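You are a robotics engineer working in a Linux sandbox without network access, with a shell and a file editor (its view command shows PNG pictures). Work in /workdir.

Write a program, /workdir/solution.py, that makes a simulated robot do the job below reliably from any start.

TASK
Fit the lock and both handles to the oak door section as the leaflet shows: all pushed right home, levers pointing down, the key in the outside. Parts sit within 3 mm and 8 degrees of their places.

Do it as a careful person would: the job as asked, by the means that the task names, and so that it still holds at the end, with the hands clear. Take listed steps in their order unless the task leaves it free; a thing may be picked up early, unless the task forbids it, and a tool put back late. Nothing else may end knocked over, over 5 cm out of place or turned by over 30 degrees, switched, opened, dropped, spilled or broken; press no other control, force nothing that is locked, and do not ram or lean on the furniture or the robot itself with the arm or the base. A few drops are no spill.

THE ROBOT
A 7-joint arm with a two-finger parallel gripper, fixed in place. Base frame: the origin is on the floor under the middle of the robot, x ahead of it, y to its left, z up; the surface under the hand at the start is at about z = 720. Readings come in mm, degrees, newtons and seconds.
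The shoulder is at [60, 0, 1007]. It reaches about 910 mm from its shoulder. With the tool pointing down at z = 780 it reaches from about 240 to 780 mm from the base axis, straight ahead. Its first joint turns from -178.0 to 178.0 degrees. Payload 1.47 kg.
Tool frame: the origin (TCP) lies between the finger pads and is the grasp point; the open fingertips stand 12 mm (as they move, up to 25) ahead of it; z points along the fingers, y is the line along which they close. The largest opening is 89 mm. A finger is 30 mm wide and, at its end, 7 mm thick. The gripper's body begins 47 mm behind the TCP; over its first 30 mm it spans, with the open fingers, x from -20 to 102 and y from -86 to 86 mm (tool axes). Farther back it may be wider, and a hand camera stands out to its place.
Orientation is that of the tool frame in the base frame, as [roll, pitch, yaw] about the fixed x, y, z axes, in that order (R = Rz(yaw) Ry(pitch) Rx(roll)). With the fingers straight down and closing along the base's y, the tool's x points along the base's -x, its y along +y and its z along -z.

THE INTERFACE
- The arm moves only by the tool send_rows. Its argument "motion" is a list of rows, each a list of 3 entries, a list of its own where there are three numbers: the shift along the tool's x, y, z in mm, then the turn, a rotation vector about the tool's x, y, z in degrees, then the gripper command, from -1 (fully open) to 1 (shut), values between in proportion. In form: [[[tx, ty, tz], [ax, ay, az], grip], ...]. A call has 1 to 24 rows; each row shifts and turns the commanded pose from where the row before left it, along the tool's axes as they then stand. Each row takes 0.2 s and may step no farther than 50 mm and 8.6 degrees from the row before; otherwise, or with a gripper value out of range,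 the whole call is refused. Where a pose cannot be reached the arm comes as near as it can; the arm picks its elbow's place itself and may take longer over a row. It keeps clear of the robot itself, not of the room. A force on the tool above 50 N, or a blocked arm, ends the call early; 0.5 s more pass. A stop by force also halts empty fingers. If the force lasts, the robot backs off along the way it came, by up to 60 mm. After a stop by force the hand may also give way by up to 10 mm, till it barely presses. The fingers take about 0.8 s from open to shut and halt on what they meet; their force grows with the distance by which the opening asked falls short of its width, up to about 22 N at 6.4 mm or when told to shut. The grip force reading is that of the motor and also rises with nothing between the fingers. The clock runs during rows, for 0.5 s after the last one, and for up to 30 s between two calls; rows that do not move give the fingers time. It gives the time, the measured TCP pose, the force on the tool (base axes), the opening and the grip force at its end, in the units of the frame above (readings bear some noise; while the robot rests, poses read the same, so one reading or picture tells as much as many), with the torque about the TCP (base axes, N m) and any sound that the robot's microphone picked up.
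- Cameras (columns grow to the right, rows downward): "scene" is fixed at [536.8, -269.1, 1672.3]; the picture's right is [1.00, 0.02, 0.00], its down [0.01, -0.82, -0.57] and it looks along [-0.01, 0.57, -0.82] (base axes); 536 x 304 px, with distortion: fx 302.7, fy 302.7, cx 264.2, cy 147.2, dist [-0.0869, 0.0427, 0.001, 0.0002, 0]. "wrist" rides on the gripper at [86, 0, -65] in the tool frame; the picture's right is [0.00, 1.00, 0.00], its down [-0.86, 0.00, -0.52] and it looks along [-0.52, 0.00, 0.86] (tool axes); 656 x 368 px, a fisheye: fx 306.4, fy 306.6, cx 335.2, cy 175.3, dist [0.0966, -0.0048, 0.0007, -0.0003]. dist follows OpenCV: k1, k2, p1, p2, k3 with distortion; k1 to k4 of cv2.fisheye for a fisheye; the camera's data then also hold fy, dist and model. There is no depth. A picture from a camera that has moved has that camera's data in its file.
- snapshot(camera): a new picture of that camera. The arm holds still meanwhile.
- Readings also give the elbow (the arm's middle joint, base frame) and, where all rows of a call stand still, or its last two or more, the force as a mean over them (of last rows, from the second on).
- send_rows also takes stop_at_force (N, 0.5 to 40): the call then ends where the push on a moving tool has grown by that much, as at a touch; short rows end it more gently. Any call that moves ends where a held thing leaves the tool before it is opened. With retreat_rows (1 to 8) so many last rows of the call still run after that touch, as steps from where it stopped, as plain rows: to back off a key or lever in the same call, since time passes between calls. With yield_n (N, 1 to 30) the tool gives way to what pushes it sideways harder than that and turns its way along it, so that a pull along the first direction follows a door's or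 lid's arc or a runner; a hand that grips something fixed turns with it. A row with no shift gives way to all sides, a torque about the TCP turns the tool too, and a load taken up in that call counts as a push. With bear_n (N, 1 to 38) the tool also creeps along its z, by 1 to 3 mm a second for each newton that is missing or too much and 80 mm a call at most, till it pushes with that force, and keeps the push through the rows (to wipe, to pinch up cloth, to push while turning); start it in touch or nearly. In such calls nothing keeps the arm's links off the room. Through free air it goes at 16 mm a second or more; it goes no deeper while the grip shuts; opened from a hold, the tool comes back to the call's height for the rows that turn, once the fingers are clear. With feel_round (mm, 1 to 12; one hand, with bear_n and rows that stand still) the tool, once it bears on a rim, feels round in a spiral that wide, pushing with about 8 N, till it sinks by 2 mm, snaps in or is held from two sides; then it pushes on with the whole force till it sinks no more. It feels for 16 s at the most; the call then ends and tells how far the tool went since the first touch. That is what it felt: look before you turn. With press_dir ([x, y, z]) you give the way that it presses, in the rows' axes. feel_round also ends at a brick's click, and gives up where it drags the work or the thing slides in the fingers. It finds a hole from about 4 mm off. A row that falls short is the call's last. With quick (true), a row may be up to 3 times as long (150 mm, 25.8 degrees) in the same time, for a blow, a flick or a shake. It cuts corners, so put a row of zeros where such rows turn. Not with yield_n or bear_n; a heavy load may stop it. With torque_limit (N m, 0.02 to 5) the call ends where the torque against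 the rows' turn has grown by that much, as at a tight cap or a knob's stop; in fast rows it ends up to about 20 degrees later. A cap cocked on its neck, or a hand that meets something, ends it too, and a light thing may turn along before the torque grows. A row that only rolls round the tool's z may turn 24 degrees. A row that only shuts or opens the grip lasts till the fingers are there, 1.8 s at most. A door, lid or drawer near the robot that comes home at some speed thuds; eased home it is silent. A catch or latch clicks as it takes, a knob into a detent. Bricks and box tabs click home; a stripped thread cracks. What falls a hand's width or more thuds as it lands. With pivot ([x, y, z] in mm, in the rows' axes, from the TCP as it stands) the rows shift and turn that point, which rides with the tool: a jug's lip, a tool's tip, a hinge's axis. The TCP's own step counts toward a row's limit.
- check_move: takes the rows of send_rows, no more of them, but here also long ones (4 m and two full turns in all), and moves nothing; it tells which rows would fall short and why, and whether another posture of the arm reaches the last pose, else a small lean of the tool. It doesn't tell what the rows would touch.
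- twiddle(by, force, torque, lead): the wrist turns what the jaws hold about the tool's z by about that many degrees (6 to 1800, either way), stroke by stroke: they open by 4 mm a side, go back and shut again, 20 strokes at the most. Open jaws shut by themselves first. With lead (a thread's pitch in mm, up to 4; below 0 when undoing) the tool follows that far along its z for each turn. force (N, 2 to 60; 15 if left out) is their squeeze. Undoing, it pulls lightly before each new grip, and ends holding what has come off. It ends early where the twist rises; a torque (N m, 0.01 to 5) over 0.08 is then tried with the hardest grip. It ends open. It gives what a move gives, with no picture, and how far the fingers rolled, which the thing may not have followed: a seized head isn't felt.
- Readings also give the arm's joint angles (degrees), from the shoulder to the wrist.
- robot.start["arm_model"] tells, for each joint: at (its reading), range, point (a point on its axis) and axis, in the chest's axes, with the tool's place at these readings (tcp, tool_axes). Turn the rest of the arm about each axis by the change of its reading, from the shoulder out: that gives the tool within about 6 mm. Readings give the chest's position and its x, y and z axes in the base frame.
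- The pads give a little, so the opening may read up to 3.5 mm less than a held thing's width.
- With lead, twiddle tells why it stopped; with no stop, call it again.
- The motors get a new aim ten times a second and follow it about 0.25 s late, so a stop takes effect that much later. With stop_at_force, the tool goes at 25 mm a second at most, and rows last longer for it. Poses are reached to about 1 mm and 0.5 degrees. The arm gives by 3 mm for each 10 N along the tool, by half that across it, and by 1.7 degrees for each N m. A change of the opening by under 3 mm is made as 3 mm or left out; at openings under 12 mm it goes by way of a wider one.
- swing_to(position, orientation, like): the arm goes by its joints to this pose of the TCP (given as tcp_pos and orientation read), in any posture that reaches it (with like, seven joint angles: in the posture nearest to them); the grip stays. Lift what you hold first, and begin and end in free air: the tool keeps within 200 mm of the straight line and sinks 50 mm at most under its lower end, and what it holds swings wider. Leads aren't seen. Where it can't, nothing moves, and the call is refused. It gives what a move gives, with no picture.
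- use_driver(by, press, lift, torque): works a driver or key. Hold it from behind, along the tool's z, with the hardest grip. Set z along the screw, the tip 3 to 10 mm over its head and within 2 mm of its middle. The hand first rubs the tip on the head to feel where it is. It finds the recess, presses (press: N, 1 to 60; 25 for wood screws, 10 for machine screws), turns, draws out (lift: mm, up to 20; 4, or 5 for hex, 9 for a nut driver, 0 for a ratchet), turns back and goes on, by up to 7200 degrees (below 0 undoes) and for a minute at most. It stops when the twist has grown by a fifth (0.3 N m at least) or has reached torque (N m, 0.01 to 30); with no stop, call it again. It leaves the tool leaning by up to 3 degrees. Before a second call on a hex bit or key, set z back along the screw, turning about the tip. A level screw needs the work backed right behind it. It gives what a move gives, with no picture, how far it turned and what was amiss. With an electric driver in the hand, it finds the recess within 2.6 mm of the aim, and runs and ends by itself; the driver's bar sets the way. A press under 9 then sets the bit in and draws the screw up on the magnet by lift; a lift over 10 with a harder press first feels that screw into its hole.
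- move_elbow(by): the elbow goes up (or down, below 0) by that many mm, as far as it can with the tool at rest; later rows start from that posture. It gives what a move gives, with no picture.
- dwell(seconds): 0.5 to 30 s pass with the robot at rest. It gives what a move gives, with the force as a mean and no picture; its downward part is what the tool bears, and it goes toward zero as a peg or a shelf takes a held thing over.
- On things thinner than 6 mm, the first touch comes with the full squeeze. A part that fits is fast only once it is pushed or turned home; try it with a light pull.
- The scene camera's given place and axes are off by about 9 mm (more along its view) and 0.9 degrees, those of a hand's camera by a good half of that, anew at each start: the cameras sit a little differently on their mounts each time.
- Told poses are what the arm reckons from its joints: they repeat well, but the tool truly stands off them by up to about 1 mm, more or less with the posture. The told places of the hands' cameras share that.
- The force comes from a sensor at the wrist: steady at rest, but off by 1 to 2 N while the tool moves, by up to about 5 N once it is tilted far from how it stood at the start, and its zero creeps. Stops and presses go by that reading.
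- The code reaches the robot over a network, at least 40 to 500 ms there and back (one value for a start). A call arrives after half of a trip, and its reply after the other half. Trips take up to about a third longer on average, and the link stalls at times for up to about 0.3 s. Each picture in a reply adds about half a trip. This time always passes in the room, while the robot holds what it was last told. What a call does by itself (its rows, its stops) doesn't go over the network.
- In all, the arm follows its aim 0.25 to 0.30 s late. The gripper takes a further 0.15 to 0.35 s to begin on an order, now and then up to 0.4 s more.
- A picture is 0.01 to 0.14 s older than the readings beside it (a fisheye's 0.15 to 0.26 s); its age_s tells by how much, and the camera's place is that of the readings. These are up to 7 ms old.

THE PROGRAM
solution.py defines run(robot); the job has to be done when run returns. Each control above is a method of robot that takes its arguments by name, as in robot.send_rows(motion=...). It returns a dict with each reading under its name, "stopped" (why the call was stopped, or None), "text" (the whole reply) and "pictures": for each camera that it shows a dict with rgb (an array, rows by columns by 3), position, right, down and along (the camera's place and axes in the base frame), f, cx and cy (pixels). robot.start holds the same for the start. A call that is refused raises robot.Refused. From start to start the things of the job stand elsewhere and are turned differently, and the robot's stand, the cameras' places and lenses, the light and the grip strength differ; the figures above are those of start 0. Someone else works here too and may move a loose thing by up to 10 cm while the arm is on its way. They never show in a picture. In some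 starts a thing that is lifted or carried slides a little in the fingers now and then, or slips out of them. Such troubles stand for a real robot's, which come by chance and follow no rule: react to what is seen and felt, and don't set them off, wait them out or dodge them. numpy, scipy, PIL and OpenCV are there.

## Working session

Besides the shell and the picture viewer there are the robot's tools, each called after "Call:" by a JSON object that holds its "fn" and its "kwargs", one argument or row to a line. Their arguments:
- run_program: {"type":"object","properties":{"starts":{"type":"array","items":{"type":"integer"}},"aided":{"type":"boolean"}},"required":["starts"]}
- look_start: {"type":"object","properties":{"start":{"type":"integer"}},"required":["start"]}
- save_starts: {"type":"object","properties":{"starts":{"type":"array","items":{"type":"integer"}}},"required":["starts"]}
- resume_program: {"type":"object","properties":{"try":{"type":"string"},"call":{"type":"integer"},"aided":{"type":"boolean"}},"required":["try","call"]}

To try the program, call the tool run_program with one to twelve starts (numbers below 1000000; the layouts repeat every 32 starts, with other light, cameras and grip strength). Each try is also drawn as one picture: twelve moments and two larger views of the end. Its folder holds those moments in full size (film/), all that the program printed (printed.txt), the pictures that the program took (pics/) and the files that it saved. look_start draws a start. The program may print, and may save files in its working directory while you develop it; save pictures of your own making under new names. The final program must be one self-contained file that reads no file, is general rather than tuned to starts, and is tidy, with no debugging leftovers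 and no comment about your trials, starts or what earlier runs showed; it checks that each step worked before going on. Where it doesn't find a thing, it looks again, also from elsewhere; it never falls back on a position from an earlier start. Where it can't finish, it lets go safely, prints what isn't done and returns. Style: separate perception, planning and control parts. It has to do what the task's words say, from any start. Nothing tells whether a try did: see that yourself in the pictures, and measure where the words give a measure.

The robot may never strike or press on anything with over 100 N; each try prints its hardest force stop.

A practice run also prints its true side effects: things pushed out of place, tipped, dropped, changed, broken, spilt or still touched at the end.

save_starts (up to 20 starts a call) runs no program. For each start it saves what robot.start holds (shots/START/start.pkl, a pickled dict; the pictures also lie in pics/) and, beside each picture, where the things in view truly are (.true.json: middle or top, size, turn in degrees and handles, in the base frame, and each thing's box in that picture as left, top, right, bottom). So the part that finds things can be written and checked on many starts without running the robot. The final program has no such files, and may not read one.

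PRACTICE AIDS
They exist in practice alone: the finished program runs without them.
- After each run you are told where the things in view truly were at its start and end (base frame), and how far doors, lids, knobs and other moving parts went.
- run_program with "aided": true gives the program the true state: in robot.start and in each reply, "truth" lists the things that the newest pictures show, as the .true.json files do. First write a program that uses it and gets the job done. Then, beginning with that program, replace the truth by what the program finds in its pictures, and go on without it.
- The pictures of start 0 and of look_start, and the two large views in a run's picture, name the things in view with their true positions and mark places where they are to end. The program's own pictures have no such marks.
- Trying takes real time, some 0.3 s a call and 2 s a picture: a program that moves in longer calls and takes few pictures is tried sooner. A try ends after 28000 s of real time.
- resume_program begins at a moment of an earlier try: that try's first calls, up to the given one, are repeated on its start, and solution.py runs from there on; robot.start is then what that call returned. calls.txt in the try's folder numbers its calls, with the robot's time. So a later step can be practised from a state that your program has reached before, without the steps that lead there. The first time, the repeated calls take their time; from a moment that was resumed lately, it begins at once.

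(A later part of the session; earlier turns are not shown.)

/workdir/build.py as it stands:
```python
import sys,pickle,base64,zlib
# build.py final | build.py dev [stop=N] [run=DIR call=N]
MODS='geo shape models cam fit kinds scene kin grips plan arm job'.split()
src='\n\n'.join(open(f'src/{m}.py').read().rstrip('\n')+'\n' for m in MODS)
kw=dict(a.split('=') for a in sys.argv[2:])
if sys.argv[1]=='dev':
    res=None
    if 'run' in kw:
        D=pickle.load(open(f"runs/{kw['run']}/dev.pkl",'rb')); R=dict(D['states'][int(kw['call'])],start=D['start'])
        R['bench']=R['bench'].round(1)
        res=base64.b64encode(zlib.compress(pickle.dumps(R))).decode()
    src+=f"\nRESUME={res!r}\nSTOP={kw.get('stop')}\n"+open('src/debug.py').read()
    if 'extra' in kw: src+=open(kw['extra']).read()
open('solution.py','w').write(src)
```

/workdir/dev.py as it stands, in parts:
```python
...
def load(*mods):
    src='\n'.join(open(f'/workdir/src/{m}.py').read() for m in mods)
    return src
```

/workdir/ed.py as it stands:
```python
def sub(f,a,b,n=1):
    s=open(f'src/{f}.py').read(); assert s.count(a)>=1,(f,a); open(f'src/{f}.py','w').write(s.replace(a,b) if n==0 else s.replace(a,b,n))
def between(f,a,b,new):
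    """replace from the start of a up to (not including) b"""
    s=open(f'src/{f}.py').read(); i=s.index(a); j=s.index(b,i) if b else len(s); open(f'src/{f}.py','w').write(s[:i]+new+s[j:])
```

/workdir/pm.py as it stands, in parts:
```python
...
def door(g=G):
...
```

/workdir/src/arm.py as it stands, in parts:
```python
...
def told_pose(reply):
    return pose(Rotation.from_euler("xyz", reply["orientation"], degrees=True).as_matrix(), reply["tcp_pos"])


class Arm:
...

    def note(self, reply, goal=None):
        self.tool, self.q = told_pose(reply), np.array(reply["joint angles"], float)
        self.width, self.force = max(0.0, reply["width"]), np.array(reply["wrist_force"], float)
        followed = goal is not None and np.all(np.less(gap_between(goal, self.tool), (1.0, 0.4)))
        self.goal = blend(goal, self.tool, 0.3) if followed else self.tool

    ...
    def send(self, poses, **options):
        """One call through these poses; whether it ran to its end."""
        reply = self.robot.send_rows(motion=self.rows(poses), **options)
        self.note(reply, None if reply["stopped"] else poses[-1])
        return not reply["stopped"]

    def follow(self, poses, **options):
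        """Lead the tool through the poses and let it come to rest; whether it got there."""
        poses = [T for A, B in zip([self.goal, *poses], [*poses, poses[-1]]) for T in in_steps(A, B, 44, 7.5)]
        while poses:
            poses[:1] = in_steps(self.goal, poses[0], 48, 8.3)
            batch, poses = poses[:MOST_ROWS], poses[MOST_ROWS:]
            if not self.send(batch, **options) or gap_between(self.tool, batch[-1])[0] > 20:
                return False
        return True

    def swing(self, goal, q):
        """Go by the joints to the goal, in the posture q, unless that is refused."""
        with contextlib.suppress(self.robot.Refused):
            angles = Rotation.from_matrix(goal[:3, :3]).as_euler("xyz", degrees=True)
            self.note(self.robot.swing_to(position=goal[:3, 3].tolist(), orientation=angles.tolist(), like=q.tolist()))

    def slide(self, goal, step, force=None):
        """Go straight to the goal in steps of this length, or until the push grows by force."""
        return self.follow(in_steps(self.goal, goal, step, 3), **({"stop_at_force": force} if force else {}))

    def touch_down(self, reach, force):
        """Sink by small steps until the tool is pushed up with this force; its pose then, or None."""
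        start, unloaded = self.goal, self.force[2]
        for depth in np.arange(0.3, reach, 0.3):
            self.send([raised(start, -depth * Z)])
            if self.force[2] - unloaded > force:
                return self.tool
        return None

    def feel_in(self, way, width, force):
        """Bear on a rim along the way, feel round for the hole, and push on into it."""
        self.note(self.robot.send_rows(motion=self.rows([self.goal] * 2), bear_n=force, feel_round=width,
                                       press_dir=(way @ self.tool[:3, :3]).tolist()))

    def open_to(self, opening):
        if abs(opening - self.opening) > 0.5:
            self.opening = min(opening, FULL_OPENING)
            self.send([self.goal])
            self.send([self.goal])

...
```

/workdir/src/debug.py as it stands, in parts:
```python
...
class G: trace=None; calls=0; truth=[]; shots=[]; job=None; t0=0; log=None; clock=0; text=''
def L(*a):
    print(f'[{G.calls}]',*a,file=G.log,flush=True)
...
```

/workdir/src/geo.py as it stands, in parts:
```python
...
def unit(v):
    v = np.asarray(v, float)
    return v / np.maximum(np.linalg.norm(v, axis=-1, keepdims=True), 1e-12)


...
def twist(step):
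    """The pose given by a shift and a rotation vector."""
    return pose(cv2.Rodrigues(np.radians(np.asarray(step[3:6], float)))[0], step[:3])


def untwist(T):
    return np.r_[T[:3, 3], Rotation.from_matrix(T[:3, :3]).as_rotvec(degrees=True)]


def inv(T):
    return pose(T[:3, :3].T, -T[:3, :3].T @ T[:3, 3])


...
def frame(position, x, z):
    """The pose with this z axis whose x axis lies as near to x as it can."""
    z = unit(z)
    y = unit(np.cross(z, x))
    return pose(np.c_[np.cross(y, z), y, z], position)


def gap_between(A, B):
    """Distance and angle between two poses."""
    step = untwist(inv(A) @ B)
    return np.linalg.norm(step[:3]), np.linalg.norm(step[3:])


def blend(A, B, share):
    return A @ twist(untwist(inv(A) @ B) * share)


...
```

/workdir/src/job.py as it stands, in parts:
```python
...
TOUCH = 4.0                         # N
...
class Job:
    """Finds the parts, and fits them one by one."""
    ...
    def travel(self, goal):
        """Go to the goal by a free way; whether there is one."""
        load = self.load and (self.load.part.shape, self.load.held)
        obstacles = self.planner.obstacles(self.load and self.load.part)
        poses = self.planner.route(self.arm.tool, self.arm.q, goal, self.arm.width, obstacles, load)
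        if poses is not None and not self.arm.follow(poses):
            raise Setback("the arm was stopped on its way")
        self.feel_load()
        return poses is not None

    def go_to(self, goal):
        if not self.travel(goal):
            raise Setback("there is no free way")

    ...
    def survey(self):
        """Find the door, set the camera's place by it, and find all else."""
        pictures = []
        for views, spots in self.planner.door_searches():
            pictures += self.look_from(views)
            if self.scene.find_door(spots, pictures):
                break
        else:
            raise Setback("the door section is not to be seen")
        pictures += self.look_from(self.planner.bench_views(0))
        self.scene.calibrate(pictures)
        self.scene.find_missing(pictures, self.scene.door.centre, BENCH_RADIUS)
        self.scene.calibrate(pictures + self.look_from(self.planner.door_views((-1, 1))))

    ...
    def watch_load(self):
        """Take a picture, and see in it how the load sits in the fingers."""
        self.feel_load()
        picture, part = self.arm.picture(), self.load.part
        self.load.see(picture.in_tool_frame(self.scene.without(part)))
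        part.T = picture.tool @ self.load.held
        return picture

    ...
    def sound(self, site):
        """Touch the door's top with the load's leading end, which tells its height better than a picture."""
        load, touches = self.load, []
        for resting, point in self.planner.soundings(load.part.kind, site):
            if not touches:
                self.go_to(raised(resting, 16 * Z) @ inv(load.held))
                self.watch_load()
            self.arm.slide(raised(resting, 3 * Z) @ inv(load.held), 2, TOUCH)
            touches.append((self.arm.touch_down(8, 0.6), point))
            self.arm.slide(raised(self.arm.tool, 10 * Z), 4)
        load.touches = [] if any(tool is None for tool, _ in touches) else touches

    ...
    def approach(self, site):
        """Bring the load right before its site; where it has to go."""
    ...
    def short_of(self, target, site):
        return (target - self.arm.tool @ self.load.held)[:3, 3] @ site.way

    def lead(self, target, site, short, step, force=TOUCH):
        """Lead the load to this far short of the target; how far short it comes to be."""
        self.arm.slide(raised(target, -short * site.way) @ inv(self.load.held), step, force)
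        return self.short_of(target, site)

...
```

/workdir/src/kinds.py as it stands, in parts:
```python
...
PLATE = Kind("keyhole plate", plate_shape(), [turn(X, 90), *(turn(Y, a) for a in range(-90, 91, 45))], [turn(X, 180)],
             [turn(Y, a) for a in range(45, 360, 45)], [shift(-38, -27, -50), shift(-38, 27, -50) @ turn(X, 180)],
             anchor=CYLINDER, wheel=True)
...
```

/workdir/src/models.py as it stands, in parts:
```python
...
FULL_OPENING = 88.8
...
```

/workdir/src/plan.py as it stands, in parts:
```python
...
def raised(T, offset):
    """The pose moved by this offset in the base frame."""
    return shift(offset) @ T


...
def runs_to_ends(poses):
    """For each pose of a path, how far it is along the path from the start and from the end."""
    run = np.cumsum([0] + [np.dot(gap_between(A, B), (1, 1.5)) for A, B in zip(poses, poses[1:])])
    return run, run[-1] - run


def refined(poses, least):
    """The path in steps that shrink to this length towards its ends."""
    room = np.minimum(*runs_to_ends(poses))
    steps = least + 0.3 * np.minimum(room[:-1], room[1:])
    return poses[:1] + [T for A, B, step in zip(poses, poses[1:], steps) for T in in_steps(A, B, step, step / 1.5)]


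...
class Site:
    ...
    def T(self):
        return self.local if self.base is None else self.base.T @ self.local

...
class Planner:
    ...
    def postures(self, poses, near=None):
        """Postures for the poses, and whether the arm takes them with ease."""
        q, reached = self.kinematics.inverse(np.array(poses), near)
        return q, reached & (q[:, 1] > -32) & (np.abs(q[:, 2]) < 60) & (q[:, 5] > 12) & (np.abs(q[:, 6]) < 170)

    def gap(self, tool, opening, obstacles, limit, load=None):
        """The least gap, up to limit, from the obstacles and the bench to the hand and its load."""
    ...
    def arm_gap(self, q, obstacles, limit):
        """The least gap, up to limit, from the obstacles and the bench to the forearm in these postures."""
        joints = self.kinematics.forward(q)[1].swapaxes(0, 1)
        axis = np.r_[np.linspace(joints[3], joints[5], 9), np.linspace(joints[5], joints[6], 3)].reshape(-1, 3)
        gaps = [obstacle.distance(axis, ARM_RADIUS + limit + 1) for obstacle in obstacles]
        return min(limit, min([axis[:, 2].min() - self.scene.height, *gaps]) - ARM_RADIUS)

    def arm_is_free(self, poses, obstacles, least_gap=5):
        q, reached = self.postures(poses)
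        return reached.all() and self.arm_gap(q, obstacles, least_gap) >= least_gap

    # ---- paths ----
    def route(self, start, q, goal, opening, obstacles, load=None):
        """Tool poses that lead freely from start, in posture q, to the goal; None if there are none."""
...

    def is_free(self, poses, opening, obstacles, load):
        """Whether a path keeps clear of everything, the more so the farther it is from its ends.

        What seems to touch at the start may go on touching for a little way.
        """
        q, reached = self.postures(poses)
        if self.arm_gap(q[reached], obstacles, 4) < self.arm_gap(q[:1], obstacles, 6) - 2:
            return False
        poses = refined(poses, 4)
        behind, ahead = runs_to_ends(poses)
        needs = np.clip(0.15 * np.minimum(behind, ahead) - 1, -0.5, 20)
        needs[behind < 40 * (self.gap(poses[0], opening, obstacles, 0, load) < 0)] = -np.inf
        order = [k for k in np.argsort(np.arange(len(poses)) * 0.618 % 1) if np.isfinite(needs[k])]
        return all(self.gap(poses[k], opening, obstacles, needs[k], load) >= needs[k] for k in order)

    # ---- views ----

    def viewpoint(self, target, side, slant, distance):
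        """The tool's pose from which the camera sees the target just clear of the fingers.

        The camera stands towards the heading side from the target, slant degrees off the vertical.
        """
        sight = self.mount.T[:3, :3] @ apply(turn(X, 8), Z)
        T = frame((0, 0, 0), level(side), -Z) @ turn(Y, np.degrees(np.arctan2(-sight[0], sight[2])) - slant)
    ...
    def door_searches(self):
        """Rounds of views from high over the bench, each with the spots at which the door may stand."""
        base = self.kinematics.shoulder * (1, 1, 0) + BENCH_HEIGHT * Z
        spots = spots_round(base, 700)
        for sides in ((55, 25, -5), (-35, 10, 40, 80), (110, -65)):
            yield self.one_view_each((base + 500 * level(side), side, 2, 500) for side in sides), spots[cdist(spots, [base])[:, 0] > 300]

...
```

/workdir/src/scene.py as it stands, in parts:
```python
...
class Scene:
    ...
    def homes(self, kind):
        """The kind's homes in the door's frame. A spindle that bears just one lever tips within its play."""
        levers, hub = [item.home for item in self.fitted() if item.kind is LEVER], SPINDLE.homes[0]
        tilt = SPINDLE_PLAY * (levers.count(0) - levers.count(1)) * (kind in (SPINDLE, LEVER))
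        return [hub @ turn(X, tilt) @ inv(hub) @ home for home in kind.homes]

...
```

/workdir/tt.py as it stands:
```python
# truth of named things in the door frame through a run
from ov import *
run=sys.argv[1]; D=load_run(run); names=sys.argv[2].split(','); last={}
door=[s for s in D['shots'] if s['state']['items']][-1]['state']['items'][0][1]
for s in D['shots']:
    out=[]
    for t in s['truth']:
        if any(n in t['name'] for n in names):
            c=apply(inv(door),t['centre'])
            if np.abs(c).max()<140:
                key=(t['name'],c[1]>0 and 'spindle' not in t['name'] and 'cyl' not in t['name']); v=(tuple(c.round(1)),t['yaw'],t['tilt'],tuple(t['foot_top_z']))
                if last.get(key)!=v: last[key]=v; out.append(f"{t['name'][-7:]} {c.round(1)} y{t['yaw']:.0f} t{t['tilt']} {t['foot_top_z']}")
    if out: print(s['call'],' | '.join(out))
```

```bash
cd /workdir && export OMP_NUM_THREADS=1 && cat > e3.py <<'E'
from ed import *
between('plan','    def is_free(self','    # ---- views','''    def is_free(self, poses, opening, obstacles, load):
        """Whether a path keeps clear of everything, the more so the farther it is from its ends."""
        q, reached = self.postures(poses)
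        if self.arm_gap(q[reached], obstacles, 4) < self.arm_gap(q[:1], obstacles, 6) - 2:
            return False
        poses = refined(poses, 4)
        needs = np.clip(0.15 * np.minimum(*runs_to_ends(poses)) - 1, -0.5, 20)
        order = np.argsort(np.arange(len(poses)) * 0.618 % 1)
        return all(self.gap(poses[k], opening, obstacles, needs[k], load) >= needs[k] for k in order)

''')
sub('plan','''        q, reached = self.postures(poses)
        if self.arm_gap(q[reached], obstacles, 4) < self.arm_gap(q[:1], obstacles, 6) - 2:''','''        q, reached = self.postures(poses)
        reached[0] = True
        if self.arm_gap(q[reached], obstacles, 4) < self.arm_gap(q[:1], obstacles, 6) - 2:''')
sub('job','''        poses = self.planner.route(self.arm.tool''','''        if self.planner.gap(self.arm.tool, self.arm.width, obstacles, 0, load) < 0:
            self.arm.slide(raised(self.arm.tool, 40 * Z), 4, TOUCH)
        poses = self.planner.route(self.arm.tool''')
sub('job','''        pictures = []
        for views, spots in self.planner.door_searches():
            pictures''','''        pictures = []
        for views, spots in self.planner.door_searches():
            views = list(views)
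            if views and not pictures:
                self.arm.swing(views[0], self.planner.postures(views[:1])[0][0])
            pictures''')
sub('job','''            self.arm.slide(raised(self.arm.tool, 10 * Z), 4)
''','''            self.arm.slide(raised(self.arm.tool, 8 * Z), 4)
        self.arm.slide(raised(self.arm.tool, -30 * site.way), 10)
''')
E
python3 e3.py; cat > x24.py <<'E'

def work_in(self, site, end, enough):
    aim=self.approach(site); D=self.scene.door.T[:3,:3]
    def rel(): return (self.arm.tool@self.load.held-aim)[:3,3]@D
    def go(off,short):
        self.arm.send([raised(aim,D@np.array(off)-short*site.way)@inv(self.load.held)]*2)
    def poke(off,lo=8.0):
        self.lead(raised(aim,D@np.array(off)),site,13.5,1.0,None); go(off,13); F0=self.arm.force; out=[]
        for short in np.arange(12.5,lo,-0.4):
            go(off,short); F=(self.arm.force-F0)@D; r=rel()
            out.append(f"{self.short_of(aim,site):.1f}({r[0]:.1f},{r[2]:.1f}):{F[0]:.1f},{F[1]:.1f},{F[2]:.1f}")
            if abs(F[1])>2.5: break
        L('poke',off,' '.join(out)); return abs(F[1])<0.3,F0
    for off in ((0,0,0),(-0.6,0,0),(-1.2,0,0),(-0.6,0,-0.6),(-0.6,0,0.6),(0.6,0,0)):
        ok,F0=poke(off)
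        if ok: break
        self.lead(aim,site,14,1.0,None)
    self.watch_load()
    if ok:
        go(off,6); go(off,5)
        for ax,sg in ((0,1),(0,-1),(2,-1),(2,1)):
            out=[]
            for d in np.arange(0,3,0.2):
                o=np.array(off,float); o[ax]+=sg*d; go(o,5); F=(self.arm.force-F0)@D; out.append(f"{rel()[ax]:.2f}:{F[ax]:.1f}")
                if abs(F[ax])>3: break
            L('play',ax,sg,' '.join(out)); go(off,5)
        self.watch_load()
    raise RuntimeError('done')
Job.work_in=work_in
E
python3 build.py dev run=033_start1 call=241 extra=x24.py
```

```text
(no output)
```

Call:
{"fn": "resume_program", "kwargs": {
  "try": "runs/033_start1",
  "call": 241,
  "aided": true
}}

```text
start 1: the program ran to its end; ended at 756 s after 113 calls; force stops 0; side effects: lockset plate in is still touched; picture: runs/034_start1/film.png
truly, at the start (base frame, mm): sash lock middle [221.0, 747.0, 772.0], turned -179.0 degrees; square spindle middle [579.0, 327.0, 747.0], turned -37.0 degrees; lock cylinder middle [541.0, 261.0, 751.0], turned -37.0 degrees; lever rose middle [70.0, 700.0, 731.0], turned -31.0 degrees; keyhole plate middle [190.0, 582.0, 754.0], turned -46.0 degrees; steel lever middle [112.0, 483.0, 791.0], turned 134.0 degrees; lever rose middle [326.0, 532.0, 745.0], turned 1.0 degrees; keyhole plate middle [461.0, 297.0, 754.0], turned -37.0 degrees; steel lever middle [296.0, 199.0, 734.0], turned 126.0 degrees; door key middle [486.0, 209.0, 747.0], turned -37.0 degrees; cylinder board middle [485.0, 253.0, 752.0], turned -37.0 degrees
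truly, at the end (base frame, mm): sash lock middle [371.0, 435.0, 879.0], turned -45.0 degrees; square spindle middle [397.0, 460.0, 860.0], turned 135.0 degrees; lock cylinder middle [344.0, 408.0, 860.0], turned -46.0 degrees; lever rose middle [70.0, 700.0, 731.0], turned -31.0 degrees; keyhole plate middle [322.0, 431.0, 861.0], turned -45.0 degrees; steel lever middle [112.0, 483.0, 791.0], turned 134.0 degrees; lever rose middle [326.0, 532.0, 745.0], turned 1.0 degrees; keyhole plate middle [461.0, 297.0, 754.0], turned -37.0 degrees; steel lever middle [296.0, 199.0, 734.0], turned 126.0 degrees; door key middle [486.0, 209.0, 747.0], turned -37.0 degrees; lock board middle [144.0, 601.0, 752.0], turned -46.0 degrees; cylinder board middle [485.0, 253.0, 752.0], turned -37.0 degrees; leaflet middle [717.0, 455.0, 853.0], turned -45.0 degrees
truly, parts that move: brown sample box lid flap turns from 90 (shut) to 0 (open) degrees: 0 at the start, 0 to 0 on the way, 0 at the end; brown sample box right lid wing turns from 90 (shut) to 0 (open) degrees: 0 at the start, 0 to 0 on the way, 0 at the end
ine 1975, in put
    short = self.work_in(site, -1.5 if part.kind is LEVER and end == 0 else end, enough)
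  File "solution.py", line 2189, in work_in
    raise RuntimeError('done')
RuntimeError: done
```

```bash
cd /workdir && W=600 ./lg 034_start1 0 999 'confirm\|File\|^ '
```

```text
[241] == keyhole plate at [-24. 233.  33.] clock 0 cpu 2 wall 0
[249]  review 3 lock b 0.64 d0.5/0 keyhol 0.58 d0.9/4 rose 0.56 d0.8/4 1s
[249]  plan HOME1 c1.4 take 0/55 0.0 leave 0/75 1.0 sh1 3s
[260]  held 0.31 w49.7 [ 0.3 -0.3 -0.1  0.1  0.1  0. ] err [ 0.5  0.  -0.1] 
[262]  held 0.37 w49.7 [ 0.  -0.1 -0.   0.1 -0.1  0. ] err [ 0.6 -0.2 -0.1] 
[262]  picked F [ 0.3  0.  -0.7]
[262]  carry HOME1 c0.9 take - leave 0/75 0.9 sh0
[264]  held 0.61 w49.7 [-0.  -0.1 -0.1 -0.   0.1  0. ] err [ 0.4 -1.   0.3] 
[275]   touch 0.6 2.30 
[279]  held 0.54 w49.7 [ 0.   0.1 -0.   0.1 -0.1 -0. ] err [0.8 0.2 0.5] 
[279]   reg [-0.8 -0.6 -0.6]
[279]   anchor [0.2 0.  0. ]
[279]   aim [ 0.8  0.5 -0. ] [-0.1  0.2 -0.1]
[281]  held 0.50 w49.7 [-0.   0.1  0.1 -0.1 -0.2  0.1] err [ 0.7 -0.3 -0. ] 
[281]   reg [-0.6 -0.4 -0.4]
[281]   anchor [-0. -0.  0.]
[281]   aim [0.5 0.3 0.1] [-0.1  0.2 -0. ]
[295] poke (0, 0, 0) 11.9(0.2,-0.3):-0.1,0.1,-0.3 11.9(0.3,0.9):-0.0,-0.0,-0.3 11.9(0.3,0.9):-0.1,-0.0,-0.3 11.4(-0.5,0.1):-0.0,0.1,-0.2 11.0(0.2,0.5):-0.3,0.1,-0.2 11.0(0.3,0.2):-0.1,0.2,-0.3 9.4(0.3,0.1):-0.1,0.1,-0.3 9.7(0.2,0.1):-0.1,0.1,-0.2 9.7(0.2,0.1):-0.2,0.1,-0.2 8.9(-0.4,-0.5):-0.1,0.0,0.3 9.1(-0.3,-0.5):-0.2,0.1,0.2 7.4(0.2,-0.4):-0.1,0.2,0.2
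[296]  held 0.54 w49.7 [ 0.   0.1  0.  -0.1 -0.3 -0.1] err [ 0.9 -0.3  0.7] 
[310] play 0 1 -0.01:-0.1 -0.08:-0.2 -0.01:-0.1 -0.01:-0.2 1.11:-1.3 1.08:-0.8 0.87:-0.3 1.21:-2.1 1.54:-0.8 1.50:-2.5 1.57:-2.5 1.61:-4.2
[325] play 0 -1 0.06:-0.0 0.13:-0.2 -1.00:-0.1 -1.00:0.0 -0.93:-0.0 -0.93:0.1 -1.43:0.1 -1.36:0.2 -1.25:0.4 -1.53:1.8 -1.53:2.1 -1.82:2.4 -1.96:2.0 -2.14:4.2
[338] play 2 -1 -0.03:0.0 -0.13:0.1 -0.13:0.4 -0.13:0.4 -1.23:0.7 -1.17:0.7 -1.33:0.7 -1.33:0.7 -1.33:0.9 -1.33:0.8 -1.51:2.7 -1.51:3.1
[352] play 2 1 -0.53:0.7 0.17:-0.2 0.17:-0.2 0.17:-0.2 1.05:-0.3 0.95:-0.4 0.95:-0.3 1.13:-0.7 1.55:-1.3 1.55:-1.2 1.63:-2.4 1.63:-2.5 1.65:-5.0
[354]  held 0.54 w49.7 [ 0.   0.2  0.1  0.1 -0.2  0. ] err [1.2 0.3 0.6] 
[354] Traceback (most recent call last):
[354] END clock 756 cpu 8 wall 196
```

```bash
cd /workdir && export OMP_NUM_THREADS=1 && cat > x25.py <<'E'

def run_(self):
    a=self.arm; R=a.robot; g=1-2*a.opening/FULL_OPENING
    site=self.planner.homes(PLATE)[0]
    self.go_to(frame(self.scene.door.T[:3,3]+120*Z,self.scene.door.T[:3,1],-Z))
    def s(rows):
        a.note(R.send_rows(motion=[[list(map(float,r)),[0,0,0],g] for r in rows])); return a.tool
    for name,ax in (('x',X),('y',Y),('z',Z)):
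        T0=s([0*X]); out=[]
        for k in range(1,11): p=untwist(inv(T0)@s([0.25*ax])); out.append(f"{p[:3]@ax:.2f}({np.linalg.norm(p[:3]-(p[:3]@ax)*ax):.1f})")
        L(name,' '.join(out))
    T0=s([0*X]); c=np.zeros(3); rng=np.random.default_rng(0)
    for step,n in ((1.2,1),(2,1),(4,1),(10,1),(0.6,10),(1.5,6),(5,4)):
        out=[]
        for k in range(6):
            d=unit(rng.normal(size=3))*step; c+=n*d; p=untwist(inv(T0)@s([d]*n+[0*X])); out.append(' '.join(f'{v:.2f}' for v in p[:3]-c)+f' r{np.linalg.norm(p[3:]):.2f}')
        L(step,n,' | '.join(out))
Job.run=run_
E
python3 build.py dev run=033_start1 call=241 extra=x25.py
```

```text
(no output)
```

Call:
{"fn": "resume_program", "kwargs": {
  "try": "runs/033_start1",
  "call": 241
}}

```text
start 1: the program ran to its end; ended at 704 s after 78 calls; force stops 0; side effects: none; picture: runs/035_start1/film.png
truly, at the start (base frame, mm): sash lock middle [221.0, 747.0, 772.0], turned -179.0 degrees; square spindle middle [579.0, 327.0, 747.0], turned -37.0 degrees; lock cylinder middle [541.0, 261.0, 751.0], turned -37.0 degrees; lever rose middle [70.0, 700.0, 731.0], turned -31.0 degrees; keyhole plate middle [190.0, 582.0, 754.0], turned -46.0 degrees; steel lever middle [112.0, 483.0, 791.0], turned 134.0 degrees; lever rose middle [326.0, 532.0, 745.0], turned 1.0 degrees; keyhole plate middle [461.0, 297.0, 754.0], turned -37.0 degrees; steel lever middle [296.0, 199.0, 734.0], turned 126.0 degrees; door key middle [486.0, 209.0, 747.0], turned -37.0 degrees; cylinder board middle [485.0, 253.0, 752.0], turned -37.0 degrees
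truly, at the end (base frame, mm): sash lock middle [371.0, 435.0, 879.0], turned -45.0 degrees; square spindle middle [397.0, 460.0, 860.0], turned 135.0 degrees; lock cylinder middle [344.0, 409.0, 860.0], turned -45.0 degrees; lever rose middle [70.0, 700.0, 731.0], turned -31.0 degrees; keyhole plate middle [190.0, 582.0, 754.0], turned -46.0 degrees; steel lever middle [112.0, 483.0, 791.0], turned 134.0 degrees; lever rose middle [326.0, 532.0, 745.0], turned 1.0 degrees; keyhole plate middle [461.0, 297.0, 754.0], turned -37.0 degrees; steel lever middle [296.0, 199.0, 734.0], turned 126.0 degrees; door key middle [486.0, 209.0, 747.0], turned -37.0 degrees; cylinder board middle [485.0, 253.0, 752.0], turned -37.0 degrees; leaflet middle [717.0, 455.0, 853.0], turned -45.0 degrees; lock board middle [144.0, 601.0, 752.0], turned -46.0 degrees
```

```bash
cd /workdir && W=600 ./lg 035_start1 0 999 'confirm\|File\|^ '
```

```text
[254] x 0.00(0.0) 0.00(0.0) 0.00(0.1) 0.00(0.0) 1.13(0.1) 1.06(0.1) 1.06(0.1) 1.06(0.1) 1.06(0.1) 1.06(0.1)
[265] y 0.00(0.0) 0.98(1.1) 0.98(1.0) 0.98(1.0) 0.98(1.0) 0.98(1.0) 0.98(1.0) 1.48(0.2) 2.33(0.8) 2.26(1.0)
[276] z 0.00(0.0) 0.00(0.0) 0.00(0.0) 0.00(0.0) 1.20(0.1) 1.10(0.2) 1.10(0.1) 1.10(0.2) 1.10(0.1) 2.30(0.3)
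[283] 1.2 1 -0.30 0.31 0.05 r0.00 | -0.29 -0.34 0.28 r0.00 | -0.39 -0.35 -0.34 r0.00 | -0.17 -0.38 -0.37 r0.00 | -0.39 -0.42 -0.71 r0.00 | -0.47 -0.30 -0.31 r0.00
[289] 2 1 -0.13 -0.25 -0.09 r0.00 | 0.16 -0.04 -0.74 r0.00 | 0.04 -0.35 -0.17 r0.00 | -0.55 -0.24 -0.39 r0.00 | -0.52 -0.47 -0.18 r0.00 | 0.08 -0.33 -0.03 r0.00
[295] 4 1 0.22 -0.52 -0.67 r0.00 | -0.30 -0.69 0.28 r0.10 | -0.37 0.21 -0.69 r0.00 | -0.28 -0.17 -0.78 r0.00 | 0.08 -0.26 -0.21 r0.00 | -0.08 -0.51 -0.02 r0.00
[301] 10 1 0.27 -0.29 -0.26 r0.00 | -0.02 -0.11 -0.22 r0.10 | -0.27 -0.57 -0.14 r0.00 | -0.24 -0.51 -0.16 r0.00 | 0.23 -0.59 -0.09 r0.10 | -0.12 -0.62 -0.36 r0.00
[307] 0.6 10 0.49 -0.21 -0.49 r0.00 | -0.51 0.11 -0.80 r0.00 | -0.06 -0.35 -0.57 r0.00 | -0.15 -0.31 -0.29 r0.00 | 0.46 -1.05 -0.36 r0.00 | -0.66 -1.53 -1.25 r0.00
[313] 1.5 6 -1.11 -0.80 -1.20 r0.10 | -1.77 -0.95 -0.99 r0.00 | -0.23 -1.21 -1.49 r0.00 | -0.94 -1.01 -1.47 r0.00 | -1.18 -1.00 -2.21 r0.00 | -1.25 -1.38 -1.62 r0.10
[319] 5 4 -1.16 -1.66 -0.68 r0.10 | -1.10 -2.03 -1.69 r0.10 | -1.07 -2.26 -1.09 r0.10 | -0.63 -2.25 -1.25 r0.00 | -0.45 -2.49 -1.56 r0.00 | -0.95 -2.36 -1.70 r0.00
[319] END clock 704 cpu 2 wall 76
```

```bash
cd /workdir && export OMP_NUM_THREADS=1 && cat > x25.py <<'E'

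def run_(self):
    a=self.arm; R=a.robot; g=1-2*a.opening/FULL_OPENING
    self.go_to(frame(self.scene.door.T[:3,3]+120*Z,self.scene.door.T[:3,1],-Z))
    def s(rows,**k):
        rep=R.send_rows(motion=[[list(map(float,r[:3])),list(map(float,r[3:])) or [0,0,0],g] for r in rows],**k); a.note(rep); G.rep=rep; return a.tool
    f=lambda p:' '.join(f'{v:.2f}' for v in p)
    T0=s([0*X]); L(G.rep['text']); d=np.ones(3)
    for v in (1.0,1.04,0.96,1.004):
        L(v,' | '.join(f(untwist(inv(T0)@s([v*d]*20+[-20*v*d,0*X]))) for k in range(3)))
    r=np.array([0,0,0,0,0,1.])
    for v in (0.3,0.34,0.26):
        L('rot',v,' | '.join(f(untwist(inv(T0)@s([v*r]*20+[-20*v*r,0*X]))) for k in range(2)))
    rng=np.random.default_rng(1)
    for step in (3,10):
        L('back',step,' | '.join(f(untwist(inv(T0)@s([d,0*X,-d,0*X]))[:3]) for d in (step*unit(rng.normal(size=(8,3)))).round()))
    for ax in (X,Y,Z):
        T1=s([0*X]); L('creep',ax,' | '.join(f(untwist(inv(T1)@s([0.3*ax]))[:3]) for k in range(9))); L(G.rep['joint angles'])
        L('  rest',f(untwist(inv(T1)@s([0*X]*12))[:3]))
Job.run=run_
E
python3 build.py dev run=033_start1 call=241 extra=x25.py
```

```text
(no output)
```

Call:
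{"fn": "resume_program", "kwargs": {
  "try": "runs/033_start1",
  "call": 241
}}

```text
start 1: the program ran to its end; ended at 758 s after 70 calls; force stops 0; side effects: none; picture: runs/036_start1/film.png
truly, at the start (base frame, mm): sash lock middle [221.0, 747.0, 772.0], turned -179.0 degrees; square spindle middle [579.0, 327.0, 747.0], turned -37.0 degrees; lock cylinder middle [541.0, 261.0, 751.0], turned -37.0 degrees; lever rose middle [70.0, 700.0, 731.0], turned -31.0 degrees; keyhole plate middle [190.0, 582.0, 754.0], turned -46.0 degrees; steel lever middle [112.0, 483.0, 791.0], turned 134.0 degrees; lever rose middle [326.0, 532.0, 745.0], turned 1.0 degrees; keyhole plate middle [461.0, 297.0, 754.0], turned -37.0 degrees; steel lever middle [296.0, 199.0, 734.0], turned 126.0 degrees; door key middle [486.0, 209.0, 747.0], turned -37.0 degrees; cylinder board middle [485.0, 253.0, 752.0], turned -37.0 degrees
truly, at the end (base frame, mm): sash lock middle [371.0, 435.0, 879.0], turned -45.0 degrees; square spindle middle [397.0, 460.0, 860.0], turned 135.0 degrees; lock cylinder middle [344.0, 409.0, 860.0], turned -45.0 degrees; lever rose middle [70.0, 700.0, 731.0], turned -31.0 degrees; keyhole plate middle [190.0, 582.0, 754.0], turned -46.0 degrees; steel lever middle [112.0, 483.0, 791.0], turned 134.0 degrees; lever rose middle [326.0, 532.0, 745.0], turned 1.0 degrees; keyhole plate middle [461.0, 297.0, 754.0], turned -37.0 degrees; steel lever middle [296.0, 199.0, 734.0], turned 126.0 degrees; door key middle [486.0, 209.0, 747.0], turned -37.0 degrees; cylinder board middle [485.0, 253.0, 752.0], turned -37.0 degrees; leaflet middle [717.0, 455.0, 853.0], turned -45.0 degrees; lock board middle [144.0, 601.0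, 752.0], turned -46.0 degrees
```

```bash
cd /workdir && cut -c1-400 runs/036_start1/log.txt
```

```text
[244] clock: 592.5
tcp_pos: [371.9, 435.0, 1029.6]
orientation: [180.0, 0.0, 134.7]
wrist_force: [0.2, -0.2, -0.5]
mean force: [0.28, -0.2, -0.46]
ft_torque: [0.03, 0.06, 0.0]
width: 0.0
finger_force: 22.6
joint angles: [34.8, 12.0, 22.1, 92.8, -4.6, 76.2, -77.1]
elbow: [137.8, 77.7, 1282.9]
joints allow a turn about the tool's z of: [250.0, -100.0]
chest position: [-0.1, -0.0, 1006.9]
chest axes: [[1.0, 0.0, 0.0], [0.0, 1.0, 0.0], [0.0, 0.0, 1.0]]
[247] 1.0 -0.64 -0.35 -0.50 0.00 0.00 0.00 | -0.28 -0.14 -0.50 0.00 0.00 -0.20 | -0.43 -0.42 0.40 0.10 -0.00 -0.10
[250] 1.04 -1.56 -1.12 -0.60 0.10 -0.00 -0.10 | -1.85 -1.83 -2.20 0.10 -0.00 -0.10 | -2.56 -2.96 -2.40 0.00 -0.00 -0.20
[253] 0.96 -1.78 -1.90 -1.80 0.10 -0.00 -0.20 | -1.49 -0.91 -1.20 0.10 -0.00 -0.10 | -0.28 0.28 -0.50 0.00 0.00 -0.10
[256] 1.004 -0.07 0.21 -0.60 0.00 0.00 -0.10 | -0.71 -0.42 -0.20 0.00 0.00 -0.10 | -0.71 -0.56 -0.60 0.00 0.00 -0.10
[258] rot 0.3 -0.36 -0.49 -0.50 0.10 -0.00 -0.30 | -0.22 -0.64 -0.50 0.10 -0.00 -0.00
[260] rot 0.34 -0.43 -0.42 -0.50 0.10 -0.00 -0.30 | -0.36 -0.49 -0.70 0.10 -0.00 -0.10
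[262] rot 0.26 -0.36 -0.78 0.30 0.10 -0.00 -0.10 | -0.43 -0.70 0.10 0.10 -0.00 -0.00
[270] back 3 -0.64 -0.35 -0.10 | -0.71 -0.28 -0.20 | -0.92 -0.07 -0.10 | -1.06 -0.49 -0.20 | -0.92 -0.49 -0.20 | -0.92 -0.49 -0.50 | -1.06 -0.49 -0.50 | -0.28 -0.28 0.00
[278] back 10 -0.50 -0.49 0.20 | -0.92 -0.49 0.00 | -0.21 -0.21 -0.20 | -0.50 -0.49 0.30 | -0.21 -0.21 -0.20 | -0.36 -0.63 0.10 | -0.71 -0.84 -0.10 | -0.85 -0.42 -0.30
[288] creep [1. 0. 0.] 0.00 -0.00 -0.10 | 1.63 -0.22 -0.40 | 1.41 -0.15 -0.30 | 1.41 -0.15 -0.40 | 1.41 -0.15 -0.30 | 1.41 -0.15 -0.40 | 2.33 0.06 -0.00 | 2.47 -0.08 -0.20 | 2.47 -0.08 -0.10
[288] [34.5, 12.0, 22.7, 92.7, -4.7, 76.3, -77.0]
[289]   rest 2.47 -0.08 -0.10
[299] creep [0. 1. 0.] 0.00 0.00 0.00 | 0.00 0.00 0.00 | 1.13 0.70 -0.20 | 0.36 1.62 -0.20 | 0.43 1.55 -0.20 | 0.43 1.55 -0.20 | 0.43 1.55 -0.20 | 0.36 3.04 -0.31 | 0.29 2.97 -0.41
[299] [34.6, 12.6, 22.6, 92.0, -4.9, 76.5, -76.9]
[300]   rest 0.29 2.97 -0.31
[310] creep [0. 0. 1.] 0.00 0.00 0.00 | 0.00 0.00 0.00 | -0.35 0.22 1.30 | -0.35 0.22 1.30 | -0.35 0.22 1.30 | -0.14 0.00 2.20 | -0.14 0.00 2.10 | -0.07 -0.07 2.10 | 0.14 -0.14 3.20
[310] [34.6, 12.6, 22.6, 92.4, -4.9, 76.0, -76.9]
[311]   rest 0.07 -0.07 3.20
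[311] END clock 758 cpu 2 wall 97
```

```bash
cd /workdir && export OMP_NUM_THREADS=1 && cat > e3.py <<'E'
from ed import *
between('arm','    def note(self','    def follow(self','''    def note(self, reply, goal=None, trust=0.0):
        """Take in the readings. A goal that was followed is kept, but drawn towards the measured pose by trust."""
        self.tool, self.q = told_pose(reply), np.array(reply["joint angles"], float)
        self.width, self.force = max(0.0, reply["width"]), np.array(reply["wrist_force"], float)
        followed = goal is not None and not reply["stopped"] and np.all(np.less(gap_between(goal, self.tool), (2.5, 1.0)))
        self.goal = blend(goal, self.tool, trust) if followed else self.tool

    def send(self, poses, **options):
        """One call through these poses; whether it ran to its end.

        The robot takes shifts in tenths of a mm, and its joints stick in short steps.
        """
        rows, goal = [], self.goal
        for T in poses:
            step = untwist(inv(goal) @ T)
            rows.append([step[:3].round(1).tolist(), step[3:].round(2).tolist(), 1 - 2 * self.opening / FULL_OPENING])
            goal = goal @ twist(rows[-1][0] + rows[-1][1])
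        reply = self.robot.send_rows(motion=rows, **options)
        self.note(reply, None if "bear_n" in options else goal, 0.35 * (max(np.linalg.norm(row[0]) for row in rows) > 2))
        return not reply["stopped"]

''')
between('arm','        self.note(self.robot.send_rows(motion=self.rows','    def open_to','''        self.send([self.goal] * 2, bear_n=force, feel_round=width, press_dir=(way @ self.tool[:3, :3]).tolist())

''')
sub('arm','np.arange(0.3, reach, 0.3)','np.arange(0.5, reach, 0.5)')
E
python3 e3.py; W=150 ./lg 033_start2 0 270 'confirm\|reg \|anchor\|held\|aim\|touch\|picked'; W=150 ./lg 033_start2 405 545 'reg \|anchor\|held\|aim\|touch\|picked'; W=150 ./lg 033_start3 265 545 'reg \|anchor\|held\|aim\|touch\|picked\|lead'
```

```text
[23]  found lock b 0.69 [-37. 267.  31.] cylind 0.62 [ -39. -330.   32.] leafle 0.66 [ 30. 556. 117.] leafle 0.78 [ 259. -221.  137.] keyhol 0.63 [-19
[33] survey door [300.8 505.2 910.6] 0.65 lock 0.69 cyli 0.62 leaf 0.66 leaf 0.78 keyh 0.63 keyh 0.56 cyli 0.68 spin 0.68 key 0.77 lock 0.76 leve 0.60
[33] == lock at [-49. 388.  41.] clock 111 cpu 55 wall 145
[43]  review 3 lock 0.64 d2.2/1 0s
[43]  plan st[ -6. 315.  81.] c5.3 take 30/124 0.0 leave 30/134 0.0 sh0 1s
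[50]  review 2 lock b 0.63 d1.1/0 keyhol 0.61 d2.3/1 lock 0.61 d0.2/0 1s
[63]  carry st[ -6. 316.  82.] c0.5 take - leave 30/134 0.0 sh0
[70]   lead -1.5 -> 0.7 F [ 1.2 -0.1 -1.3] off [0.7 0.2 0.1]
[74] == lock at [ -6. 316.  52.] clock 222 cpu 58 wall 231
[84]  review 3 lock b 0.62 d0.3/0 keyhol 0.62 d0.3/0 lock 0.59 d0.9/0 1s
[84]  plan HOME0 c1.4 take 15/134 0.0 leave 15/-19 1.2 sh15 0s
[97]  carry HOME0 c1.5 take - leave 15/-19 1.4 sh15
[105]   lead 67.0 -> 67.8 F [-1.6 -0.4 -1.3] off [ 0.4 -0.1 -0.1]
[106]   lead 15.0 -> 67.3 F [-0.9 -0.4 -2.9] off [ 0.4 -0.1 -0.1]
[110]   lead 58.1 -> 67.5 F [-0.9 -0.8 -3. ] off [-0.2 -0.1 -0.1]
[114]   lead 57.8 -> 67.1 F [-1.1 -0.6 -3.2] off [-0.7 -0.4 -0.1]
[120]   lead 15.0 -> 15.0 F [-1.3  1.6 -3.9] off [-1.3 -0.5 -0.1]
[124]  push lock 10
[138]  inspect 2 lock0 0.66 -0.2(0.9) PROUD [] LOST [] 0s
[138] == cylinder at [   0. -370.   30.] clock 381 cpu 61 wall 369
[146]  review 3 cylind 0.62 d1.1/0 keyhol 0.65 d2.8/12 cylind 0.62 d1.6/1 spindl 0.58 d1.3/4 key 0.77 d1.1/2 1s
[146]  plan HOME0 c2.2 take 0/-69 0.4 leave 0/-107 1.5 sh12 2s
[161]  carry HOME0 c1.7 take - leave 0/-106 1.7 sh12
[183]   lead 48.0 -> 47.2 F [-0.1 -0.8 -1.9] off [-0.2  0.6  0.2]
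[185]   lead 12.0 -> 11.6 F [ 0.2 -0.9 -1.7] off [-0.2  0.6  0.2]
[193]  push cylinder 10
[205]  inspect 2 cylind0 0.60 0.1(1.1) lock0 0.66 -0.3(0.9) PROUD [] LOST [] 0s
[205] == spindle at [  75. -360.   27.] clock 517 cpu 66 wall 499
[213]  review 3 cylind 0.60 d0.3/0 spindl 0.55 d0.2/0 0s
[213]  plan HOME0 c1.7 take 0/106 0.0 leave 0/68 1.7 sh39 1s
[226]  carry HOME0 c1.6 take - leave 0/68 1.6 sh39
[250]   lead 39.0 -> 39.4 F [-0.1 -1.  -0.4] off [ 0.2  0.1 -0. ]
[257]  push spindle 10
[411] == keyhole plate at [ -19. -285.   33.] clock 903 cpu 78 wall 898
[419]  review 3 cylind 0.58 d0.3/0 keyhol 0.18 d3.0/28 GONE keyhol 0.59 d0.3/1 key 0.71 d0.4/0 1s
[427]  review 6 cylind 0.61 d0.2/0 keyhol 0.60 d0.1/0 key 0.76 d0.1/0 lever 0.60 d2.2/1 rose 0.49 d1.2/1 2s
[427]  found keyhol 0.66 [  61. -163.    4.] 4s
[427] SETBACK something is not where it was
[427] == keyhole plate at [  61. -163.    4.] clock 948 cpu 86 wall 935
[435]  review 3 cylind 0.61 d1.0/0 keyhol 0.62 d0.5/1 lever 0.53 d1.4/2 keyhol 0.66 d0.8/1 2s
[435]  plan HOME1 c5.4 take 30/162 1.1 leave 60/47 1.0 sh1 2s
[439]  confirm 0.65 [ 0.1 -0.2  0.5  0.   0.   0. ] err [ 0.9 -0.4  0.2]
[441]  confirm 0.52 [0.  0.3 0.3 0.  0.2 0. ] err [ 1.1 -0.2  0.5]
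[443]  confirm 0.54 [ 0.1 -0.1  0.3  0.   0.2  0.1] err [1.2 0.  0.3]
[447]   slide stop 0.4 short F [-0.4 -1.3  0.3]
[447] SETBACK the keyhole plate does not come up
[451] == rose at [158. 238.  10.] clock 1016 cpu 90 wall 984
[463]  review 3 rose 0.63 d1.3/2 1s
[463]  plan NONE 7s
[463] SETBACK there is no way to take the rose
[463] == rose at [-158. -164.   25.] clock 1063 cpu 98 wall 1020
[474]  review 3 cylind 0.65 d0.8/0 lever 0.55 d0.7/1 rose 0.40 d0.4/4 1s
[474]  plan HOME1 c1.3 take 2/10 0.0 leave 0/68 0.9 sh1 2s
[477]  confirm 0.47 [ 0.5  0.3  0.1 -0.1 -0.   0.2] err [ 0.5 -0.6  0.1]
[479]  confirm 0.51 [0.2 0.1 0.1 0.  0.  0.5] err [ 0.6 -0.7  0.1]
[481]  confirm 0.56 [-0.1 -0.1 -0.   0.1 -0.   0.3] err [ 0.5 -0.6  0.1]
[486]  carry HOME1 c0.7 take - leave 0/68 0.7 sh0
[520]   lead 38.0 -> 38.8 F [-0.4 -1.8 -0.3] off [ 0.1 -0.1  0.2]
[522]   lead 0.0 -> -0.3 F [-0.4  0.6 -2.6] off [ 0.1 -0.1  0.2]
[530]  push rose 10
[542]  inspect 2 cylind0 0.58 0.9(1.1) spindl0 0.50 -0.9(-0.9) lock0 0.68 0.1(0.9) rose1 0.60 -0.1(0.4) PROUD [] LOST [] 1s
[542] == keyhole plate at [ -20. -285.   34.] clock 1233 cpu 104 wall 1176
[269]  inspect 4 lock0 0.73 -0.3(0.2) cylind0 0.57 0.2(0.3) spindl0 0.55 -0.8(-0.6) PROUD [] LOST [] 1s
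[269] == keyhole plate at [ 24. 259.  32.] clock 670 cpu 61 wall 648
[278]  review 3 lock b 0.69 d0.8/0 keyhol 0.57 d1.3/2 rose 0.65 d0.9/1 1s
[278]  plan HOME1 c1.4 take 1/59 0.0 leave 0/92 1.0 sh1 3s
[283]  confirm 0.32 [ 0.3 -0.1 -0.1  0.   0.   0.3] err [ 0.3 -0.6 -0.5]
[285]  confirm 0.24 [0. 0. 0. 0. 0. 0.] err [ 0.3 -0.6 -0.5]
[285] SETBACK the keyhole plate is not where it was
[287] == keyhole plate at [  -4. -264.   34.] clock 724 cpu 66 wall 690
[297]  review 3 cylind 0.70 d0.4/0 keyhol 0.53 d0.3/0 key 0.75 d1.2/4 1s
[297]  plan HOME1 c1.4 take 0/128 0.0 leave 0/92 1.0 sh1 3s
[299]  confirm 0.46 [-0.1  0.4  0.  -0.1 -0.  -0.1] err [ 0.4 -1.3 -0.3]
[301]  confirm 0.56 [-0.  -0.2 -0.2  0.  -0.  -0.1] err [ 0.4 -1.1 -0.1]
[303]  confirm 0.63 [-0.1 -0.4 -0.3 -0.1  0.1  0.2] err [ 0.3 -0.8  0.2]
[308]  carry HOME1 c1.2 take - leave 1/92 1.2 sh1
[395] SETBACK the keyhole plate does not go in
[403] == rose at [-99. 187.  11.] clock 948 cpu 74 wall 972
[403]  route None 0s
[409]  review 2 rose 0.65 d0.7/1 0s
[409]  plan st[221. 119.  25.] c10.3 take 36/-157 1.1 leave 54/-37 0.5 sh0 4s
[411]  route None 0s
[411] SETBACK there is no free way
[411] == rose at [-206. -168.   25.] clock 975 cpu 79 wall 992
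[411]  route None 0s
[411]  route None 0s
[411]  route None 0s
[411] Traceback (most recent call last):
[411] END clock 975 cpu 80 wall 993
```

```bash
cd /workdir && export OMP_NUM_THREADS=1 && W=170 ./lg 033_start2 444 448 'xx'; for r in 1 2 3; do W=120 ./lg 033_start$r 40 118 'confirm\|anchor\|review\|plan\|picked\|carry\|push\|inspect' | grep -v "lead\|reg" | head -14; python3 tt.py 033_start$r lock | grep "sh lock" | head -4 | cut -c1-80; done
```

```text
[446]  held 0.53 w50.5 [ 0.  -0.3 -0.2 -0.1 -1.2  0.1] err [ 0.9 -0.9  0.3] 
[447]    stop: row 13: the held thing left the tool; the commanded pose is now the measured one F [ 0.6 -1.2  0.3] []
[447]   slide stop 0.4 short F [-0.4 -1.3  0.3]
[447] SETBACK the keyhole plate does not come up
[57]  held 0.46 w22.0 [ 0.4 -0.3 -0.4  0.  -0.3 -0.2] err [ 1.9  2.2 -0.2] 
[59]  held 0.50 w22.0 [ 0.1 -0.   0.1  0.  -0.1 -0. ] err [2.  1.6 0.2] 
[63]  held 0.57 w22.0 [ 0.1 -0.1  0.1  0.  -0.   0. ] err [-1.4 -0.8 -0.2] 
[63]   aim [0.1 0.2 1.1] [0.  0.  0.1]
[65]  held 0.57 w22.0 [ 0. -0.  0.  0. -0.  0.] err [-1.4 -0.9 -0.7] 
[65]   aim [0.2 0.2 1.7] [0. 0. 0.]
[70]  held 0.57 w22.0 [ 0. -0.  0. -0. -0. -0.] err [-1.3 -0.4 -0.5] 
[74]  held 0.57 w22.0 [ 0.1 -0.   0.  -0.  -0.1 -0. ] err [-1.5 -0.4 -0.2] 
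[78]  held 0.57 w22.0 [ 0. -0. -0. -0. -0. -0.] err [-1.1 -0.7 -0.1] 
[82]  held 0.58 w22.0 [-0.   0.  -0.1 -0.   0.  -0. ] err [-1.7 -0.6 -0.6] 
[86]  held 0.58 w22.0 [ 0.   0.   0.   0.  -0.1  0. ] err [-1.4 -0.8 -0.8] 
[108] == cylinder at [  -2. -244.   32.] clock 303 cpu 54 wall 301
63 sh lock [ 0.9  0.7 68.1] y-45 t0 [935.0, 1022.0]
65 sh lock [ 0.9  0.7 51.1] y-45 t1 [917.0, 1004.0]
70 sh lock [ 2.3  0.7 41.1] y-45 t1 [907.0, 995.0]
74 sh lock [ 1.6  1.4 40.1] y-45 t0 [907.0, 994.0]
[61]  held 0.31 w22.0 [-0.  -0.4 -0.1  0.  -0.   0.1] err [ 1.4 -0.1  1.1] 
[63]  held 0.37 w22.0 [-0.  -0.1 -0.2  0.  -0.   0. ] err [ 1.8 -0.2  1. ] 
[65]  held 0.36 w22.0 [-0.1 -0.  -0.1  0.1 -0.   0. ] err [ 1.5 -0.3  1.3] 
[65]   aim [0.9 0.2 0.4] [-0.   0.1 -0.1]
[67]  held 0.35 w22.0 [-0.2 -0.  -0.1  0.   0.   0. ] err [ 1.7 -0.2  0.3] 
[67]   aim [0.7 0.2 0.1] [ 0.   0.  -0.1]
[74] == lock at [ -6. 316.  52.] clock 222 cpu 58 wall 231
[95]  held 0.45 w22.0 [-0.  -0.4 -0.   0.   0.1 -0.3] err [2.7 0.2 0.1] 
[97]  held 0.43 w22.0 [-0. -0. -0.  0.  0.  0.] err [2.4 0.7 1. ] 
[101]  held 0.58 w22.0 [ 0. -0.  0.  0. -0.  0.] err [-1.8 -0.9  0.3] 
[101]   aim [ 0.6  0.9 -0.2] [-0.1 -0.1  0.1]
[103]  held 0.58 w22.0 [ 0. -0.  0.  0. -0.  0.] err [-2.1 -0.7 -0. ] 
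[103]   aim [ 0.4 -0.1 -0.1] [ 0.1 -0.  -0. ]
[108]  held 0.57 w22.0 [ 0. -0. -0.  0.  0.  0.] err [-1.8 -1.3 -0.2] 
101 sh lock [ 2.2  0.5 66.4] y-45 t1 [933.0, 1021.0]
103 sh lock [ 2.9  1.2 47.4] y-45 t1 [914.0, 1002.0]
108 sh lock [ 2.9  1.2 39.4] y-45 t1 [906.0, 993.0]
112 sh lock [ 2.2  0.5 38.4] y-45 t1 [905.0, 993.0]
[55]  held 0.62 w21.7 [-0.2  0.1 -0.4  0.   0.4  0. ] err [-1.2  0.1 -1.1] 
[57]  held 0.66 w21.7 [ 0.  -0.1 -0.   0.   0.   0. ] err [-2.   0.4 -0.9] 
[59]  held 0.59 w21.7 [ 0. -0.  0.  0.  0.  0.] err [-2.  -0.9 -1.5] 
[59]   aim [-0.1 -0.2 -0.4] [-0.   0.  -0.1]
[61]  held 0.59 w21.7 [-0.  -0.  -0.1  0.   0.1  0. ] err [-1.8 -0.4 -1.8] 
[61]   aim [ 0.1 -0.1  1.1] [-0.  -0.  -0.2]
[66]  held 0.61 w21.7 [-0. -0. -0. -0.  0.  0.] err [-1.7 -0.7 -1.6] 
[70]  held 0.60 w21.7 [-0. -0.  0.  0. -0.  0.] err [-2.1  0.1 -0.9] 
[74]  held 0.60 w21.7 [-0.1  0.  -0.1 -0.   0.  -0. ] err [-1.5  0.  -1.8] 
[78]  held 0.60 w21.7 [ 0.  0.  0.  0. -0.  0.] err [-2.1 -0.6 -1.1] 
[82]  held 0.60 w21.7 [ 0. -0.  0.  0. -0. -0.] err [-1.8 -1.  -1.7] 
[86]  held 0.61 w21.7 [-0. -0. -0. -0.  0. -0.] err [-1.7 -0.2 -1.7] 
[90]  held 0.59 w21.7 [ 0.  -0.   0.   0.  -0.1  0. ] err [-1.8 -0.3 -1.1] 
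[112] == cylinder at [  17. -349.   31.] clock 307 cpu 51 wall 307
59 sh lock [ 2.9  0.5 69.1] y-90 t1 [935.0, 1023.0]
61 sh lock [ 1.9  0.4 49.1] y-90 t1 [914.0, 1004.0]
66 sh lock [ 2.9  0.4 41.1] y-90 t1 [906.0, 995.0]
70 sh lock [ 1.9 -0.6 39.1] y-90 t1 [905.0, 994.0]
```

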